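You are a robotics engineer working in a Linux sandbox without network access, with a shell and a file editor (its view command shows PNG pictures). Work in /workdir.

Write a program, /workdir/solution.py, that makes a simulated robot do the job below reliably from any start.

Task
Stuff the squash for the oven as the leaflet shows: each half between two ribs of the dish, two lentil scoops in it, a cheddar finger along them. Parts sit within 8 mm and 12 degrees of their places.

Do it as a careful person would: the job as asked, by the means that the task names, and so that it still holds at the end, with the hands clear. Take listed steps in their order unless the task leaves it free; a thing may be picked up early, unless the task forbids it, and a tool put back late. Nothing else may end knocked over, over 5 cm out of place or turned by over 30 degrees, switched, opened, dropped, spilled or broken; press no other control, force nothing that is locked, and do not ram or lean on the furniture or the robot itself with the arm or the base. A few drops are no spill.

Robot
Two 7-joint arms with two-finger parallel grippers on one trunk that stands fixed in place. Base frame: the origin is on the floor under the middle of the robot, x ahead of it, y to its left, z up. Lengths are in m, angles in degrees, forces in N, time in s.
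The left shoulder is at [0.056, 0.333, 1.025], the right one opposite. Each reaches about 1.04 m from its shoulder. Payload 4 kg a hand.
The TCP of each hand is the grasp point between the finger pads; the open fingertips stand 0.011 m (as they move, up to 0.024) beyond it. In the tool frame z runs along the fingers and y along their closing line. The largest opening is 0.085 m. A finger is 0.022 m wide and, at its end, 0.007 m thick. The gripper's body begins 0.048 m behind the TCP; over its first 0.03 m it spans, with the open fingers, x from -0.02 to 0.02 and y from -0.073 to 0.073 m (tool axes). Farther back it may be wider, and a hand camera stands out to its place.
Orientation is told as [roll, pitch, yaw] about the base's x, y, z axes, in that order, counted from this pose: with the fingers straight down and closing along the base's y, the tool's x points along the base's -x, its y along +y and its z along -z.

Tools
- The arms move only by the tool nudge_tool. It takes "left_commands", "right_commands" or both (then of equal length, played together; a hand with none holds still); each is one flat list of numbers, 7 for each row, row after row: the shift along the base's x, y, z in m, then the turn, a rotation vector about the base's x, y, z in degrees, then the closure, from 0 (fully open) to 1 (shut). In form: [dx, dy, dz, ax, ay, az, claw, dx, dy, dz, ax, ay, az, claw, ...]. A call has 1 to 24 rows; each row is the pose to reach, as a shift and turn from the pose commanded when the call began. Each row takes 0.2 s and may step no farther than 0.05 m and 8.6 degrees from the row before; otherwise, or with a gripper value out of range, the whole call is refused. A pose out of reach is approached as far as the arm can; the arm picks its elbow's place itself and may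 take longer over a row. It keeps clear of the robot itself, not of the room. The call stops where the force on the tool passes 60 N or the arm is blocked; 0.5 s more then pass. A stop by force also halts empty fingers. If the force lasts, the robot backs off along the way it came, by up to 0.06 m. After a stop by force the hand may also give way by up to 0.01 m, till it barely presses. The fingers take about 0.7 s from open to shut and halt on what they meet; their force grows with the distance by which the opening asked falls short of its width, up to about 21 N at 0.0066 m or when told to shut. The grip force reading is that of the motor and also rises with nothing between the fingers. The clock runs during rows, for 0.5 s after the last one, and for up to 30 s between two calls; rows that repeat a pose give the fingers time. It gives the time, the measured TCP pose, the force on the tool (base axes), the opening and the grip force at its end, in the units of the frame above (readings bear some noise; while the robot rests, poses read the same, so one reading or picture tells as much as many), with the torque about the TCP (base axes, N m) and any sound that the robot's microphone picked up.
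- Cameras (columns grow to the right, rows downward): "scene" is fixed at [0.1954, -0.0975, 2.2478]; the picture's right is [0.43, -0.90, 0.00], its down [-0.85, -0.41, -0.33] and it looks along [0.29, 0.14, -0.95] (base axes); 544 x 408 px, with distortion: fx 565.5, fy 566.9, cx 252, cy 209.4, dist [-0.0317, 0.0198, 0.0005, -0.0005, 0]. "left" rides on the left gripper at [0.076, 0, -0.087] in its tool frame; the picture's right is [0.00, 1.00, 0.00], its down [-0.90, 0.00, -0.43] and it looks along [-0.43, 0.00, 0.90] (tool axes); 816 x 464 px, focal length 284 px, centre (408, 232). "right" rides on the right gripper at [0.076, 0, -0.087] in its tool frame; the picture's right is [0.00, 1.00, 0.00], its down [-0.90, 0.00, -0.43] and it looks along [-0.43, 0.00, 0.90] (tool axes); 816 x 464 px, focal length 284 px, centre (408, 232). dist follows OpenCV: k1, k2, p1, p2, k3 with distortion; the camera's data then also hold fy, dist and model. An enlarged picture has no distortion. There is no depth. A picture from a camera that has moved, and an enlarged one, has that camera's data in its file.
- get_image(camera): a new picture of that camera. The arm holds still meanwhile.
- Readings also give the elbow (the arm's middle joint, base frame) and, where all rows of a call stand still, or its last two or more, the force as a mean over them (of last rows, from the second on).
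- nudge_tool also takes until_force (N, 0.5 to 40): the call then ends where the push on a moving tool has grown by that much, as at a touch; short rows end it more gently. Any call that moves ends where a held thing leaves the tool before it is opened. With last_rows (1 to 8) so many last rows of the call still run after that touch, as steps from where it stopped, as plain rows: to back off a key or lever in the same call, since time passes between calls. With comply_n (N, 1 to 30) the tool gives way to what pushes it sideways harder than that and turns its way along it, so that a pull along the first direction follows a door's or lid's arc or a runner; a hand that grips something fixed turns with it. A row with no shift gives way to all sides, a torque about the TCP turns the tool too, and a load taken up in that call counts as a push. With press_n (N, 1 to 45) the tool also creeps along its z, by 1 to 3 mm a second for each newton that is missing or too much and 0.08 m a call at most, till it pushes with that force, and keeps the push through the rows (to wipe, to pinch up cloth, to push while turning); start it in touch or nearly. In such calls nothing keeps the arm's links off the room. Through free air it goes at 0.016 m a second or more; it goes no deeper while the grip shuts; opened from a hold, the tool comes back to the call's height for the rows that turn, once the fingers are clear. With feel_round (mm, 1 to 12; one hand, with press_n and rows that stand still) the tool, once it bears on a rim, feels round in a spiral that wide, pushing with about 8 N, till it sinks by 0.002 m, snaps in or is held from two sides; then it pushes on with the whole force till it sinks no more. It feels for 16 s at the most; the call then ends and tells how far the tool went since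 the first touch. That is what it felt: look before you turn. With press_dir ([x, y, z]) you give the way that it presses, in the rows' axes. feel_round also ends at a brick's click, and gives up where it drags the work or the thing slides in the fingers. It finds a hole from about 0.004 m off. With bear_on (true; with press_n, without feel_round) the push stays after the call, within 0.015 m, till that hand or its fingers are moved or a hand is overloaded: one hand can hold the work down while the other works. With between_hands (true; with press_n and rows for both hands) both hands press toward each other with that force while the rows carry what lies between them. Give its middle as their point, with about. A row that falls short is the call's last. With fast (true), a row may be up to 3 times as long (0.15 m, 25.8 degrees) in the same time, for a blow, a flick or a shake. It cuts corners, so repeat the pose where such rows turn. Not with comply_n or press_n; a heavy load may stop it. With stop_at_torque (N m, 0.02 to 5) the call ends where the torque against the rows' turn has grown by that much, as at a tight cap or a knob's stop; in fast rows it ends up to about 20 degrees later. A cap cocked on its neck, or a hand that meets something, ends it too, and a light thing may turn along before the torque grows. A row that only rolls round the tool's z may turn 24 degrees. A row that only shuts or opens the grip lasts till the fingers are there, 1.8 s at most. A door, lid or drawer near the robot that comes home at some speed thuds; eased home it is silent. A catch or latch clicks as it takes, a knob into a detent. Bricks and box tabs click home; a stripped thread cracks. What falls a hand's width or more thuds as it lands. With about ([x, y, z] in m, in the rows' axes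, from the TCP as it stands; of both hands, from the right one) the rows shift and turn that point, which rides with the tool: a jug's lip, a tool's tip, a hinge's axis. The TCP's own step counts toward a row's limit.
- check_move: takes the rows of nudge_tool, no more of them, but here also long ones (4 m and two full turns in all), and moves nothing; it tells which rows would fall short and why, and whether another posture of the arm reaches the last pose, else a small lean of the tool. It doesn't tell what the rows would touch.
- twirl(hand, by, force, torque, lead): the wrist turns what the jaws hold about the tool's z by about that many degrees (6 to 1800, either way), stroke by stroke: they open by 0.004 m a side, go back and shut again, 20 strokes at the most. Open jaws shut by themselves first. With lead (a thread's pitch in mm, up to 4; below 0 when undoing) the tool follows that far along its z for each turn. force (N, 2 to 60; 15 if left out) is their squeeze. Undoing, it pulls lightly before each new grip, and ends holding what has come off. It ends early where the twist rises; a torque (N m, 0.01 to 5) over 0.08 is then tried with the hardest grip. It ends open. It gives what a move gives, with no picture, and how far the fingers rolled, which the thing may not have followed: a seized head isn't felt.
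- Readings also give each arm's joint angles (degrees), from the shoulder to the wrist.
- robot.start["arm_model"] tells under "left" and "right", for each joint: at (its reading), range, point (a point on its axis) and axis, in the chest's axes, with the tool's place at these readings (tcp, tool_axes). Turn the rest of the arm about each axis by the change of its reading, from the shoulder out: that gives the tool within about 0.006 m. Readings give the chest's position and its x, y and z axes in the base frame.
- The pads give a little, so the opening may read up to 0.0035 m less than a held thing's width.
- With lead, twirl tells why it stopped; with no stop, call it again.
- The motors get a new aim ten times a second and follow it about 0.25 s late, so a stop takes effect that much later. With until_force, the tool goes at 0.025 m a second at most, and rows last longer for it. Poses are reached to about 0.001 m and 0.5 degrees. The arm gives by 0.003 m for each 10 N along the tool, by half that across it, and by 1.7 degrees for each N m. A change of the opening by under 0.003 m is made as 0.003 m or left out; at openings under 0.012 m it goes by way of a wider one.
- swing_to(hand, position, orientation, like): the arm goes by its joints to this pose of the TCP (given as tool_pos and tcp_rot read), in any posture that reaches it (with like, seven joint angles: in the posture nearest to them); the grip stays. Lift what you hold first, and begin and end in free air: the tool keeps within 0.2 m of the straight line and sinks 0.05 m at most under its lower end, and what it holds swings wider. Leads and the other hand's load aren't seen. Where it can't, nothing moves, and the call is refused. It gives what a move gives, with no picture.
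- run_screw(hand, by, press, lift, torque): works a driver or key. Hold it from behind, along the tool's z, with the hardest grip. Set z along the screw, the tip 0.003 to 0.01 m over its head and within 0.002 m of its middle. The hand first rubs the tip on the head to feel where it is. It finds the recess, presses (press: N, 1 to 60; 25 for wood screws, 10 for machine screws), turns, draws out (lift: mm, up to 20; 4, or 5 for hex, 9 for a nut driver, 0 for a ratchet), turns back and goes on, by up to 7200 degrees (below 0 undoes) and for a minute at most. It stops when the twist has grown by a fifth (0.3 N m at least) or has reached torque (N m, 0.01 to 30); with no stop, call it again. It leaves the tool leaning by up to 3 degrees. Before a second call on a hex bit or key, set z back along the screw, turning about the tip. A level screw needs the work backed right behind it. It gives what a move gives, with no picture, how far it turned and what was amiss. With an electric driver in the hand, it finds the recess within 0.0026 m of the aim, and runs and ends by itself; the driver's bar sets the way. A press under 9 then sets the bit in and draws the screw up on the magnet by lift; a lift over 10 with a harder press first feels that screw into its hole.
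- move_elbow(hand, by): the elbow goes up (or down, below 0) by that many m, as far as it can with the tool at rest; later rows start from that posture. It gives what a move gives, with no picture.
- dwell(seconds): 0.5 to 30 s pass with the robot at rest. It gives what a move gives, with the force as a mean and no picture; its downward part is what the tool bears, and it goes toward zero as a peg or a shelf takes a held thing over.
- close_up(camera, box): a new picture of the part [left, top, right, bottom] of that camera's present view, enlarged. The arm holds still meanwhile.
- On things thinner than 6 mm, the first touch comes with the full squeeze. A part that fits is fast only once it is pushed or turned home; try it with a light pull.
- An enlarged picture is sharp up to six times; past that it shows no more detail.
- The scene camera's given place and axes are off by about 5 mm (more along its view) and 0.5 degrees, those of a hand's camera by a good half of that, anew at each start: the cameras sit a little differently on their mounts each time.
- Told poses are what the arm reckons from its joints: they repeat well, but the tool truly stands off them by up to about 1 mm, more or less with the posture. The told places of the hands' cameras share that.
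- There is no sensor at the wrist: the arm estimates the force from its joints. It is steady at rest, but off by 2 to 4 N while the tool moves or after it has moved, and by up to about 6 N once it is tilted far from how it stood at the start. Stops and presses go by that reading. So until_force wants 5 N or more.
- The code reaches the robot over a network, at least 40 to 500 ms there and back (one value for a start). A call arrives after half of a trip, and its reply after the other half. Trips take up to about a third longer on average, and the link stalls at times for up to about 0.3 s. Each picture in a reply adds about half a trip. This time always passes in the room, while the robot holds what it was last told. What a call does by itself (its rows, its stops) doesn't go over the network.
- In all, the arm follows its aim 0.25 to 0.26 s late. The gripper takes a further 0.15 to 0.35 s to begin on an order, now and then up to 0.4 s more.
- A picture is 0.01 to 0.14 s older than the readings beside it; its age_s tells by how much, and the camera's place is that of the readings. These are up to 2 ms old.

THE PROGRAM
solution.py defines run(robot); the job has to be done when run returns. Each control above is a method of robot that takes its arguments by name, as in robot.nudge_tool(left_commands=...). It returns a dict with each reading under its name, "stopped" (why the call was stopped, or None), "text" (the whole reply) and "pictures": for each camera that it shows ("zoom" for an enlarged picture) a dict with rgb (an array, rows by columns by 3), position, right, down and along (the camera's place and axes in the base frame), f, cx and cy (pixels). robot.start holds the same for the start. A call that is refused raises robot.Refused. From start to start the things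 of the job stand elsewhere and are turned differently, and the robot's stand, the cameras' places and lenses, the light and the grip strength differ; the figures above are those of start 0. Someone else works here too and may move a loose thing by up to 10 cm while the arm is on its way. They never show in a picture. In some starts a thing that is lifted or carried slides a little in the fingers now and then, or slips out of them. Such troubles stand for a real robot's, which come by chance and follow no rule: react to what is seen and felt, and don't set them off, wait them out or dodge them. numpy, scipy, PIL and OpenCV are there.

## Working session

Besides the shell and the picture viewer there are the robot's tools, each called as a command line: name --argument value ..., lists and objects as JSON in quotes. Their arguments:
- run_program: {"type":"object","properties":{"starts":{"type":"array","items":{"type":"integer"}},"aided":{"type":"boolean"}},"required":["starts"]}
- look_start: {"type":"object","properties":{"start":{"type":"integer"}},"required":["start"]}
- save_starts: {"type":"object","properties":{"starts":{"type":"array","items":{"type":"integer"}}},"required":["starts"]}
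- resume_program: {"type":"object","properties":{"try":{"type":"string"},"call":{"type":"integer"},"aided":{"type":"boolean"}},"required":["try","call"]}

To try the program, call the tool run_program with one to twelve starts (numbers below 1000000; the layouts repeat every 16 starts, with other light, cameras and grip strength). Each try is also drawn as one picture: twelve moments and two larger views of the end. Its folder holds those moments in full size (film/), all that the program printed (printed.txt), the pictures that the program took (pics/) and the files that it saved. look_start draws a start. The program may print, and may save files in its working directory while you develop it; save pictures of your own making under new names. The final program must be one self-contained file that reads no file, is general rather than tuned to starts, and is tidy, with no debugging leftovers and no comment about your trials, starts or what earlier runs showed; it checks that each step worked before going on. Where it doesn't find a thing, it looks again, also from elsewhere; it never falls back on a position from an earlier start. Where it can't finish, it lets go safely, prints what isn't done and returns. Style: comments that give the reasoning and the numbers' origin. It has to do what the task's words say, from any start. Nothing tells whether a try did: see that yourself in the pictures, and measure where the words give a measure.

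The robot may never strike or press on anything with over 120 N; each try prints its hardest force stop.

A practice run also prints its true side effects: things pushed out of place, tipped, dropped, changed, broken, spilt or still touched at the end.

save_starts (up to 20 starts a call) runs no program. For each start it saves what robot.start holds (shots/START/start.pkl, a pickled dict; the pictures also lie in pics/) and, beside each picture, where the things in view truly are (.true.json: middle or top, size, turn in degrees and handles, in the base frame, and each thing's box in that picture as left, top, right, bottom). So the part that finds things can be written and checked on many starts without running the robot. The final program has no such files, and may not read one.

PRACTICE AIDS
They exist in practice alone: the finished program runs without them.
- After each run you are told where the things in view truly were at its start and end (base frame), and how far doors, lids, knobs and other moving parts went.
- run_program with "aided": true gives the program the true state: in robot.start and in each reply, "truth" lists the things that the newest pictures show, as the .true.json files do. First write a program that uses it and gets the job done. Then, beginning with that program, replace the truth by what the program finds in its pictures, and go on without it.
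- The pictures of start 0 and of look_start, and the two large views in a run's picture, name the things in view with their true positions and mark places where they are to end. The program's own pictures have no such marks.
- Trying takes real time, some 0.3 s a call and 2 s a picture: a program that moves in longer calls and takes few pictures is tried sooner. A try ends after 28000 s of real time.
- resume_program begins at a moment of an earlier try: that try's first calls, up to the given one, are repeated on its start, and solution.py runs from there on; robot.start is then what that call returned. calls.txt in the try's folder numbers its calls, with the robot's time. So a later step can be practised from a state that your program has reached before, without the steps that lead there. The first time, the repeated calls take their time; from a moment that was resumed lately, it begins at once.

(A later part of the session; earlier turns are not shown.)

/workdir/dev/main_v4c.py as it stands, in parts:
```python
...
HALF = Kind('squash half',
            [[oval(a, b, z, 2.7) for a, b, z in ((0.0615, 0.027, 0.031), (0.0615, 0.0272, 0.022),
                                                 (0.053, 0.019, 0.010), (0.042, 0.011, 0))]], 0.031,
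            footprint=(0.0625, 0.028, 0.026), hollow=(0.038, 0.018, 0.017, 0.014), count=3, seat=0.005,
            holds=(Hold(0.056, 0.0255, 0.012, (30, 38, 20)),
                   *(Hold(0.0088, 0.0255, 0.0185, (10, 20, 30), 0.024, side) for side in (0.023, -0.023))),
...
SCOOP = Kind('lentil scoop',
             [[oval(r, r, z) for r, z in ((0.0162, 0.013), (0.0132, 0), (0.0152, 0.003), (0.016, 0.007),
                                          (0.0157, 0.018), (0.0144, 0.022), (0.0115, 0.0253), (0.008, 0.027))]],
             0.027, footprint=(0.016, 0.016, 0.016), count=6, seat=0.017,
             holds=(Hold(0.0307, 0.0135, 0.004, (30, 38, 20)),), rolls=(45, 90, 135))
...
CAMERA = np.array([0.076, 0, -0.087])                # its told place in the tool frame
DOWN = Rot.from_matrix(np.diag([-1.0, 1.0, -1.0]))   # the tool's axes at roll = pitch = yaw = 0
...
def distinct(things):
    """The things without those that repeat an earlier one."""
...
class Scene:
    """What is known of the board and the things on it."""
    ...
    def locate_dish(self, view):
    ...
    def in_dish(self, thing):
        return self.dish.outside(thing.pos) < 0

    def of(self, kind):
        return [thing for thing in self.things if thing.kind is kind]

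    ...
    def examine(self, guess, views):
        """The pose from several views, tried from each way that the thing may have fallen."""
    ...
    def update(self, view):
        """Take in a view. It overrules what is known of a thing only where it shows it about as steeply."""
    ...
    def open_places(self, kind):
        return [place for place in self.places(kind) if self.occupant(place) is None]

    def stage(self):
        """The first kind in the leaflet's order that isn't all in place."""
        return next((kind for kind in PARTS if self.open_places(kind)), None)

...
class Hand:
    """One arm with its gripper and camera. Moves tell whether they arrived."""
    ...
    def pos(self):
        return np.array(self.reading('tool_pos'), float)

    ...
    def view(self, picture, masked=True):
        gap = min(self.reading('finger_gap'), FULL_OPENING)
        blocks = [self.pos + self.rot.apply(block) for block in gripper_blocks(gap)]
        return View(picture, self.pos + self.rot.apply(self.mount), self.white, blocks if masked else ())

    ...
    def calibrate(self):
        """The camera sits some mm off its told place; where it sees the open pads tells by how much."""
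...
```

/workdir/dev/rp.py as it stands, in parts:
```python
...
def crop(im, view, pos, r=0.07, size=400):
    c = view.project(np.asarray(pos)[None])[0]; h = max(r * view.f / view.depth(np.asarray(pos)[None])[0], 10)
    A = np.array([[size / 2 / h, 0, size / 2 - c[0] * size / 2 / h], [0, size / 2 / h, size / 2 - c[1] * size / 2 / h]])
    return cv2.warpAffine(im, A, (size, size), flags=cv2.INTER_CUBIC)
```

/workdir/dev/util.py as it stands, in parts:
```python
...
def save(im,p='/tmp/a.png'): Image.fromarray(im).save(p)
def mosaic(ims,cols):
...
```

run_program --starts '[2707]' --aided true

```text
start 2707: the program ran to its end; ended at 616 s after 347 calls; force stops 0; side effects: none; picture: runs/037_start2707/film.png
truly, at the start (base frame, m): hollow squash half middle [0.612, 0.355, 0.775], turned -90.0 degrees; lentil stuffing scoop middle [0.647, -0.195, 0.773], turned -90.0 degrees; lentil stuffing scoop middle [0.572, -0.195, 0.773], turned -90.0 degrees; cheddar finger middle [0.485, 0.319, 0.765], turned -4.0 degrees; hollow squash half middle [0.612, 0.272, 0.775], turned -90.0 degrees; lentil stuffing scoop middle [0.647, -0.265, 0.773], turned -90.0 degrees; lentil stuffing scoop middle [0.572, -0.265, 0.773], turned -90.0 degrees; cheddar finger middle [0.49, 0.22, 0.765], turned -38.0 degrees; hollow squash half middle [0.612, 0.189, 0.775], turned -90.0 degrees; lentil stuffing scoop middle [0.647, -0.335, 0.773], turned -90.0 degrees; lentil stuffing scoop middle [0.561, -0.326, 0.773], turned 115.0 degrees; cheddar finger middle [0.5, -0.278, 0.765], turned 167.0 degrees; ribbed oven dish middle [0.594, 0.0, 0.773], turned -90.0 degrees; walnut carving board middle [0.572, 0.0, 0.755], turned -90.0 degrees; squash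 leaflet middle [0.826, -0.194, 0.883], turned -93.0 degrees
truly, at the end (base frame, m): hollow squash half middle [0.593, 0.082, 0.78], turned -90.0 degrees; lentil stuffing scoop middle [0.609, 0.082, 0.79], turned -90.0 degrees; lentil stuffing scoop middle [0.575, 0.083, 0.79], turned -89.0 degrees; cheddar finger middle [0.595, 0.082, 0.809], turned 90.0 degrees; hollow squash half middle [0.593, 0.0, 0.78], turned -90.0 degrees; lentil stuffing scoop middle [0.608, -0.002, 0.79], turned 1.0 degrees; lentil stuffing scoop middle [0.575, 0.0, 0.79], turned -91.0 degrees; cheddar finger middle [0.594, -0.001, 0.809], turned -90.0 degrees; hollow squash half middle [0.593, -0.082, 0.78], turned -90.0 degrees; lentil stuffing scoop middle [0.575, -0.083, 0.79], turned -94.0 degrees; lentil stuffing scoop middle [0.611, -0.083, 0.79], turned 113.0 degrees; cheddar finger middle [0.594, -0.082, 0.809], turned 91.0 degrees; cream side plate middle [0.598, 0.543, 0.76], turned 0.0 degrees
All three halves are stuffed.
calls 347 troubles 4 drops 0 max tilt 0
```

```bash
cd /workdir && cp dev/main.py solution.py; awk '$1>=150' runs/037_start2707/log.txt | sed -E 's/<half[^>]*>//g; s/<dish[^>]*>//g; s/ s[01]\.[0-9]+//g; s/ +/ /g' | grep -v -E "picked|done|grip 0" | cut -c1-520
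```

```text
152 264s survey False <scoop 562.3 -327.9 773.6 y2.7 t0 m1.00 err 1.3 -1.9 0.6> <scoop 573.2 -266.3 773.6 y-0.3 t0 m1.00 err 1.2 -1.3 0.6> <scoop 649.1 -336.2 773.6 y7.5 t0 m1.00 err 2.1 -1.2 0.6> <finge 501.3 -279.2 765.2 y77.4 t0 m1.00 err 1.3 -1.2 0.2 0.4> <finge 490.1 219.9 765.1 y52.0 t0 m1.00 err 0.1 -0.1 0.1 -0.0> <finge 485.3 318.9 765.1 y85.3 t0 m1.00 err 0.3 -0.1 0.1 -0.7> <scoop 575.1 82.4 790.5 y27.5 t0 m0.84 err 0.1 -0.6 0.5> <scoop 609.5 82.1 790.5 y6.2 t0 m0.87 err 0.5 0.1 0.5> <scoop 602.1 -0.8 790.
160 274s inspect <scoop 602.1 -0.6 790.7 y-11.2 t0 m0.79 err 0.1 0.4 0.7>
160 274s plan [left h-90 l30>30 w30.7 o37 direct off[-6.6, -0.0, 21.1]]
178 310s inspect <scoop 572.8 -265.4 773.7 y1.6 t0 m1.00 err 0.8 -0.4 0.7>
178 310s plan [right h0 l30>30 w30.7 o45 direct off[-2.9, -0.0, 17.4]]
193 334s inspect <scoop 561.6 -327.0 773.8 y1.0 t0 m1.00 err 0.6 -1.0 0.8>
193 334s plan [right h0 l30>30 w30.7 o45 direct off[-2.9, -0.0, 17.4]]
208 358s inspect <scoop 647.6 -335.9 774.0 y3.8 t0 m1.00 err 0.6 -0.9 1.0>
208 358s plan [right h0 l30>30 w30.7 o45 direct off[-2.9, -0.0, 17.4]]
234 398s examined <scoop 608.0 -2.3 790.8 y2.7 t0 m0.70 err 0.0 -0.3 0.8>
234 398s survey False <finge 501.6 -279.2 765.3 y77.3 t0 m1.00 err 1.6 -1.2 0.3 0.3> <finge 490.3 220.0 765.3 y52.1 t0 m1.00 err 0.3 -0.0 0.3 0.1> <finge 485.6 318.9 765.3 y85.5 t0 m1.00 err 0.6 -0.1 0.3 -0.5> <scoop 575.4 82.6 790.8 y15.1 t0 m0.89 err 0.4 -0.4 0.8> <scoop 609.6 82.4 790.8 y11.1 t0 m0.88 err 0.6 0.4 0.8> <scoop 574.8 -0.2 790.7 y12.6 t0 m0.77 err -0.2 -0.2 0.7> <scoop 608.0 -2.3 790.8 y2.7 t0 m0.70 err 0.0 -0.3 0.8> <scoop 574.3 -82.4 790.7 y-4.4 t0 m0.85 err -0.7 0.6 0.7> <scoop 610.7 -82.9 790.8 
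236 405s inspect <finge 489.5 219.9 765.3 y52.2 t0 m1.00 err -0.5 -0.1 0.3 0.2>
236 405s plan [left h52 l10>10 w28.3 o42 direct off[-4.3, 0.0, 21.2]]
253 435s inspect <finge 500.6 -278.7 765.4 y77.4 t0 m1.00 err 0.6 -0.7 0.4 0.4>
253 435s plan [right h77 l10>10 w28.3 o42 direct off[-4.3, 0.0, 21.2]]
272 468s inspect <finge 485.0 318.7 765.3 y85.6 t0 m1.00 err -0.0 -0.3 0.3 -0.4>
272 468s plan [left h-94 l10>10 w28.3 o42 direct off[-4.3, 0.0, 21.2]]
277 480s stopped left stopped in row 7 (left hand): the held thing left the tool; -1.7 -0.4 -2.1 [0.3, 0.3, -0.6] [7.4, 31.3, 18.7, 106.5, -26.0, 49.0, 121.4]
277 480s TROUBLE
291 504s survey False <scoop 574.8 -0.2 790.7 y12.6 t0 m0.77 err -0.2 -0.2 0.7> <scoop 608.0 -2.3 790.8 y2.7 t0 m0.70 err 0.0 -0.3 0.8> <scoop 574.3 -82.4 790.7 y-4.4 t0 m0.85 err -0.7 0.6 0.7> <scoop 610.7 -82.9 790.8 y-2.0 t0 m0.76 err -0.3 0.1 0.8> <finge 484.9 320.3 765.1 y85.4 t0 m1.00 err -0.1 0.3 0.1 -0.6> <finge 595.1 -82.8 809.1 y0.9 t0 m0.98 err 1.1 -0.8 0.1 -0.1> <finge 594.4 -1.4 808.8 y0.2 t0 m0.89 err 0.4 -0.4 -0.2 0.2> <scoop 576.1 82.0 790.7 y16.0 t0 m0.80 err 1.1 -1.0 0.7> <scoop 610.6 82.0 790.7 y
295 516s inspect <finge 484.6 319.8 765.1 y85.7 t0 m1.00 err -0.4 -0.2 0.1 -0.3>
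295 516s plan [left h-94 l10>10 w28.3 o42 direct off[-4.3, 0.0, 21.2]]
301 529s stopped left stopped in row 5 (left hand): the held thing left the tool; -0.1 0.6 -0.4 [84.7, -182.2, 0.9] [18.0, 32.4, 23.6, 105.8, -31.7, 46.0, 96.8]
301 529s NODELIVER
301 529s TROUBLE
315 552s survey False <scoop 574.8 -0.2 790.7 y12.6 t0 m0.77 err -0.2 -0.2 0.7> <scoop 608.0 -2.3 790.8 y2.7 t0 m0.70 err 0.0 -0.3 0.8> <scoop 574.3 -82.4 790.7 y-4.4 t0 m0.85 err -0.7 0.6 0.7> <scoop 610.7 -82.9 790.8 y-2.0 t0 m0.76 err -0.3 0.1 0.8> <finge 497.2 293.7 765.0 y-83.8 t0 m1.00 err 0.2 -0.3 -0.0 0.2> <finge 595.3 -82.6 809.1 y0.9 t0 m0.98 err 1.3 -0.6 0.1 -0.1> <finge 594.5 -1.2 808.5 y0.2 t0 m0.90 err 0.5 -0.2 -0.5 0.2> <scoop 576.3 82.3 790.5 y4.3 t0 m0.81 err 1.3 -0.7 0.5> <scoop 610.9 82.4 790.5 y
319 565s inspect <finge 496.7 293.8 765.0 y-83.7 t0 m1.00 err -0.3 -0.2 -0.0 0.3>
319 565s plan [left h-84 l10>10 w28.3 o42 direct off[-4.3, -0.0, 21.2]]
345 608s survey False <scoop 574.8 -0.2 790.7 y12.6 t0 m0.77 err -0.2 -0.2 0.7> <scoop 608.0 -2.3 790.8 y2.7 t0 m0.70 err 0.0 -0.3 0.8> <scoop 574.3 -82.4 790.7 y-4.4 t0 m0.85 err -0.7 0.6 0.7> <scoop 610.7 -82.9 790.8 y-2.0 t0 m0.76 err -0.3 0.1 0.8> <scoop 576.3 82.3 790.5 y4.3 t0 m0.81 err 1.3 -0.7 0.5> <scoop 610.9 82.4 790.5 y-9.6 t0 m0.79 err 1.9 0.4 0.5> <finge 595.2 -82.9 808.8 y0.9 t0 m1.00 err 1.2 -0.9 -0.2 -0.1> <finge 594.5 -1.4 808.5 y0.2 t0 m0.88 err 0.5 -0.4 -0.5 0.2> <finge 595.5 81.9 808.7 y0.4 t0 
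```

```bash
cd /workdir && cat > dev/unaided.py <<'EOF'
"""Views from the pics/ folder of an unaided try"""
import sys,glob,json; sys.path.insert(0,'/workdir/dev')
from rp import *
def load(run):
    s,c=np.sin(np.radians(25.5)),np.cos(np.radians(25.5)); A=np.array([[0,1,0],[-c,0,-s],[-s,0,c]])
    class R: start={}
    H={k:Hand(R,k) for k in('left','right')}; done=set(); out={}
    for f in sorted(glob.glob('/workdir/runs/%s/pics/*.json'%run))[3:]:
        p=json.load(open(f)); p['rgb']=cv2.imread(f[:-4]+'png')[...,::-1].copy(); n,side=f.split('/')[-1][:-5].split('_'); h=H[side]
        rot=Rot.from_matrix(np.array([p['right'],p['down'],p['along']]).T@A); pos=p['position']-rot.apply(CAMERA)
        h.reply={side+'_tool_pos':pos,side+'_tcp_rot':(rot*DOWN.inv()).as_euler('xyz',degrees=True),side+'_finger_gap':0.085}
        if side not in done:
            h.picture=lambda: p
            if h.calibrate(): done.add(side)
        out[int(n)]=(lambda h=h,p=p,reply=h.reply:(setattr(h,'reply',reply),h.view(p))[1],p)
    return out
if __name__=='__main__':
    V=load('036_start2707'); sc=Scene(); sc.level=0.7605
    fm=lambda t:'%s %s t%.0f m%.2f'%(t.kind.name[-5:],(t.pos*1000).round(1),t.tilt,t.match)
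    for over,sl in ((266,(274,276,278)),(286,(293,295,297)),(321,(328,330,332))):
        sc.locate_dish(V[over][0]()); sc.level=0.7605; vs=[]
        for n in sl:
            vs.append(V[n][0]()); sc.update(vs[-1])
        sc.things=distinct([sc.examine(t,vs) for t in sc.things if sc.in_dish(t)])
        print(over,[fm(t) for t in sc.things],sc.stage().name,[fm(p) for p in sc.open_places(SCOOP)])
    ims=[crop(V[n][1]['rgb'],V[n][0](),[0.594,-0.082,0.79],0.07,330) for n in (264,278,293,300,302,304,306,308)]
    save(mosaic(ims,4))
EOF
python3 dev/unaided.py; sed -n 272,290p runs/036_start2707/calls.txt | tr '\n' ';'
```

```text
266 [' half [595.2  82.  780.3] t0 m0.98', 'scoop [577.2  83.5 790.8] t0 m0.85', 'scoop [612.9  82.1 790.8] t0 m0.88', ' half [ 5.945e+02 -1.000e-01  7.798e+02] t0 m0.98', 'scoop [ 6.117e+02 -2.000e-01  7.907e+02] t0 m0.85', 'scoop [ 5.764e+02 -2.000e-01  7.907e+02] t0 m0.83', ' half [594.4 -81.8 780.4] t0 m1.00', 'scoop [576.1 -82.7 790.8] t0 m0.81', 'scoop [614.3 -82.8 790.9] t0 m0.70'] cheddar finger []
286 [' half [594.7 -82.6 780.7] t0 m0.99', 'scoop [576.4 -83.9 791. ] t0 m0.86', 'scoop [614.9 -83.4 791.2] t0 m0.70', ' half [594.8  -0.8 780.1] t0 m0.99', 'scoop [576.7  -0.9 790.9] t0 m0.80', 'scoop [ 6.12e+02 -7.00e-01  7.91e+02] t0 m0.79', ' half [595.4  81.4 780.6] t0 m0.99', 'scoop [577.4  83.  790.9] t0 m0.84', 'scoop [613.2  81.9 790.9] t0 m0.81'] cheddar finger []
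321 [' half [595.3  82.  780.4] t0 m0.99', 'scoop [577.3  83.4 790.9] t0 m0.85', 'scoop [612.9  82.  790.9] t0 m0.83', ' half [594.4   0.  779.8] t0 m0.97', 'scoop [ 5.765e+02 -1.000e-01  7.906e+02] t0 m0.84', 'scoop [ 6.117e+02 -2.000e-01  7.907e+02] t0 m0.84', ' half [594.4 -81.9 780.3] t0 m0.99', 'scoop [576.1 -83.  790.8] t0 m0.80', 'scoop [614.1 -83.3 790.9] t0 m0.69'] cheddar finger []
272 479.1 s nudge_tool;273 480.8 s nudge_tool;274 482.7 s nudge_tool;275 484.6 s nudge_tool;276 485.6 s nudge_tool;277 486.6 s nudge_tool;278 488.5 s nudge_tool;279 488.8 s get_image;280 491.6 s nudge_tool;281 491.8 s get_image;282 495.1 s nudge_tool;283 498.0 s nudge_tool;284 498.2 s get_image;285 501.2 s nudge_tool;286 501.4 s get_image;287 503.6 s nudge_tool;288 503.8 s get_image;289 506.1 s nudge_tool;290 506.3 s get_image;
```

View /tmp/a.png

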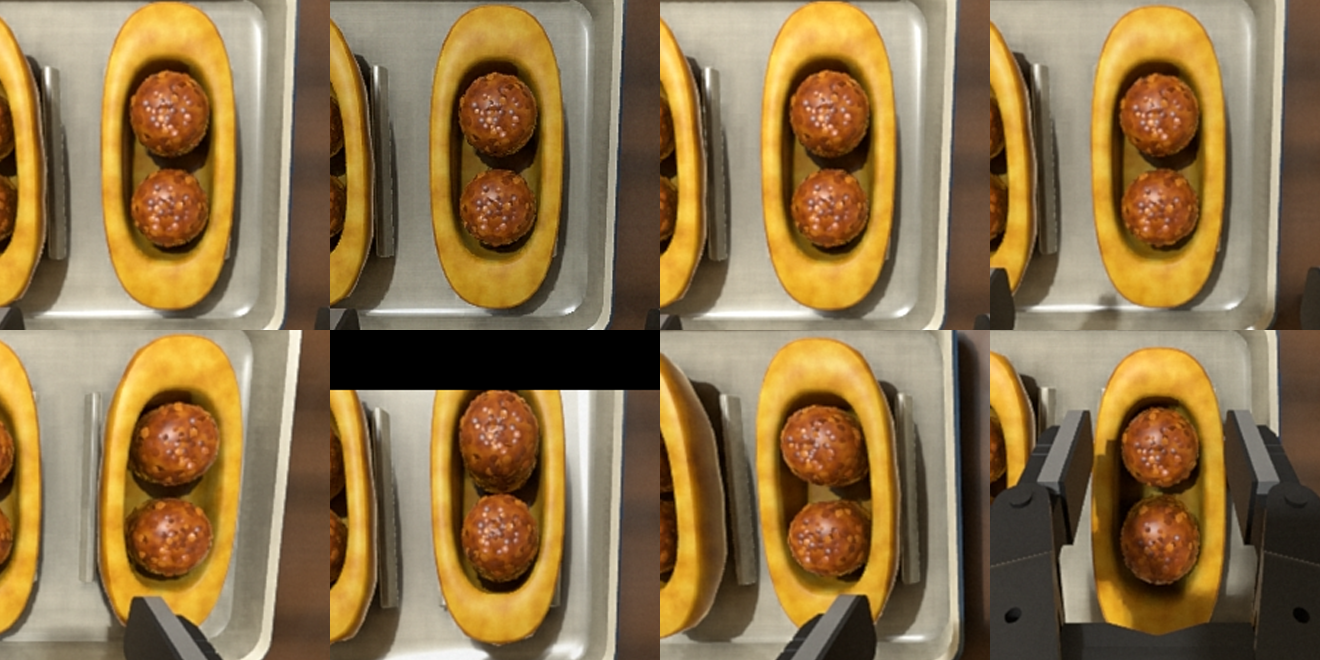

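```bash
cd /workdir && cat > /tmp/t.py <<'EOF'
import sys; sys.path.insert(0,'/workdir/dev')
from unaided import *
np.set_printoptions(suppress=True)
V=load('036_start2707'); C={}
def v(n):
    if n not in C: C[n]=V[n][0]()
    return C[n]
fm=lambda t:'%s %s y%.1f t%.0f m%.2f sl%.2f'%(t.kind.name[-5:],(t.pos*1000).round(1),t.yaw,t.tilt,t.match,t.slant)
for level in (0.7595,0.7605,0.7615):
    sc=Scene(); sc.locate_dish(v(15)); sc.level=level; print('level',level)
    for over,sides,sl,extra in ((266,(268,272),(274,276,278),(280,)),(286,(288,291),(293,295,297),(300,))):
        sc.locate_dish(v(over)); vs=[]; sc.things=[t for t in sc.things if sc.in_dish(t)]
        for n in sides: sc.update(v(n))
        for n in sl: vs.append(v(n)); sc.update(vs[-1])
        sc.things=distinct([sc.examine(t,vs) if sc.in_dish(t) else t for t in sc.things])
        print(over,fm(sc.dish),[fm(t) for t in sc.things if t.kind is HALF or t.tilt>5],sc.stage().name)
        for n in extra: sc.update(v(n))
    t=min(sc.of(HALF),key=lambda t:t.pos[1]); print(fm(t),fm(sc.examine(t,[v(n) for n in (300,302,304,306)])))
EOF
python3 /tmp/t.py; sed -n 255,282p runs/036_start2707/calls.txt | tr '\n' ';'; python3 - <<'EOF'
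import json,numpy as np
for n in ('300','308'):
    p=json.load(open('/workdir/runs/036_start2707/pics/%s_right.json'%n)); print(p)
EOF
```

```text
level 0.7595
266 dish [595.9  -1.5 772.5] y0.1 t0 m1.00 sl0.07 [' half [595.4  82.1 779.6] y-0.2 t0 m0.98 sl0.06', ' half [594.5  -0.  779.1] y0.2 t0 m0.99 sl0.06', ' half [594.4 -81.8 779.7] y-0.7 t0 m1.00 sl0.05'] cheddar finger
286 dish [595.6  -0.4 772.5] y-0.3 t0 m1.00 sl0.04 [' half [594.8 -82.8 780.1] y-0.5 t0 m0.99 sl0.10', 'scoop [614.8 -83.  793. ] y-77.7 t50 m0.86 sl0.22', ' half [594.9  -0.9 779.6] y0.4 t0 m0.99 sl0.10', ' half [595.6  81.5 779.9] y0.1 t0 m0.99 sl0.10'] lentil scoop
 half [594.7 -83.  780.2] y-0.2 t0 m1.00 sl0.02  half [594.7 -83.2 779.6] y-0.5 t0 m0.99 sl0.02
level 0.7605
266 dish [595.9  -1.5 773.5] y0.1 t0 m1.00 sl0.07 [' half [595.2  82.  780.3] y-0.3 t0 m0.98 sl0.06', ' half [594.5  -0.1 779.8] y0.1 t0 m0.98 sl0.06', ' half [594.4 -81.8 780.4] y-0.7 t0 m1.00 sl0.05'] cheddar finger
286 dish [595.6  -0.4 773.5] y-0.3 t0 m1.00 sl0.04 [' half [594.7 -82.7 780.7] y-0.5 t0 m0.99 sl0.10', ' half [594.8  -0.8 780.1] y0.4 t0 m0.98 sl0.10', ' half [595.4  81.4 780.6] y0.2 t0 m0.99 sl0.10'] cheddar finger
 half [594.7 -83.1 781. ] y-0.3 t0 m1.00 sl0.02  half [594.6 -83.1 780.2] y-0.4 t0 m0.99 sl0.02
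level 0.7615
266 dish [595.9  -1.5 774.5] y0.1 t0 m1.00 sl0.07 [' half [595.4  82.1 779.1] y-0.2 t1 m0.98 sl0.06', ' half [594.6   0.  778.5] y0.2 t0 m1.00 sl0.06', ' half [594.2 -81.7 781.2] y-0.8 t0 m1.00 sl0.05'] cheddar finger
286 dish [595.6  -0.4 774.5] y-0.3 t0 m1.00 sl0.04 [' half [594.6 -82.6 781.3] y-0.3 t0 m0.99 sl0.10', ' half [594.7  -0.7 780.7] y0.5 t0 m0.96 sl0.10', ' half [595.3  81.4 781.3] y0.2 t0 m0.98 sl0.10'] cheddar finger
 half [594.5 -83.1 781.9] y-0.3 t0 m1.00 sl0.02  half [594.5 -83.  780.9] y-0.3 t0 m0.92 sl0.02
255 450.3 s get_image;256 452.6 s nudge_tool;257 452.8 s get_image;258 459.4 s nudge_tool;259 459.6 s get_image;260 461.8 s nudge_tool;261 462.0 s get_image;262 464.0 s nudge_tool;263 464.2 s get_image;264 466.2 s nudge_tool;265 466.4 s get_image;266 470.2 s nudge_tool;267 470.3 s get_image;268 472.2 s nudge_tool;269 474.1 s nudge_tool;270 475.7 s nudge_tool;271 477.4 s nudge_tool;272 479.1 s nudge_tool;273 480.8 s nudge_tool;274 482.7 s nudge_tool;275 484.6 s nudge_tool;276 485.6 s nudge_tool;277 486.6 s nudge_tool;278 488.5 s nudge_tool;279 488.8 s get_image;280 491.6 s nudge_tool;281 491.8 s get_image;282 495.1 s nudge_tool;{'position': [0.6002, -0.083, 0.9666], 'right': [-0.0055, -1.0, -0.0], 'down': [-0.9909, 0.0055, 0.1342], 'along': [-0.1342, 0.0008, -0.9909], 'f': 284.2, 'cx': 408.0, 'cy': 232.0, 'age_s': 0.043}
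{'position': [0.6341, -0.0827, 0.9555], 'right': [0.0047, -1.0, 0.0027], 'down': [-0.9972, -0.0049, -0.0741], 'along': [0.0742, -0.0023, -0.9972], 'f': 284.2, 'cx': 408.0, 'cy': 232.0, 'age_s': 0.029}
```

```bash
cd /workdir && cmp dev/main.py solution.py && wc -l solution.py && ls && ls dev
```

```text
1037 solution.py
dev
pics
runs
shots
solution.py
start0
cheese.py
data.py
drop.py
e1.py
e2.py
e3.py
e4.py
e5.py
ev.py
ex.py
fake.py
gf.py
ghost.py
glare.py
hop.py
jl.py
lg.sh
light.py
log.py
main.py
main_v1.py
main_v2.py
main_v2b.py
main_v3a.py
main_v3b.py
main_v3c.py
main_v4a.py
main_v4b.py
main_v4c.py
mc.py
mot.py
moved.py
per.py
per_old.py
pl.py
px.py
px2.py
replay.py
rp.py
scatter.py
seq.py
show.py
slips.py
srch.py
stress.py
t1.py
t2.py
t3.py
t4.py
unaided.py
util.py
verdict.py
wall_exp.py
wall_only.py
wedge.py
```

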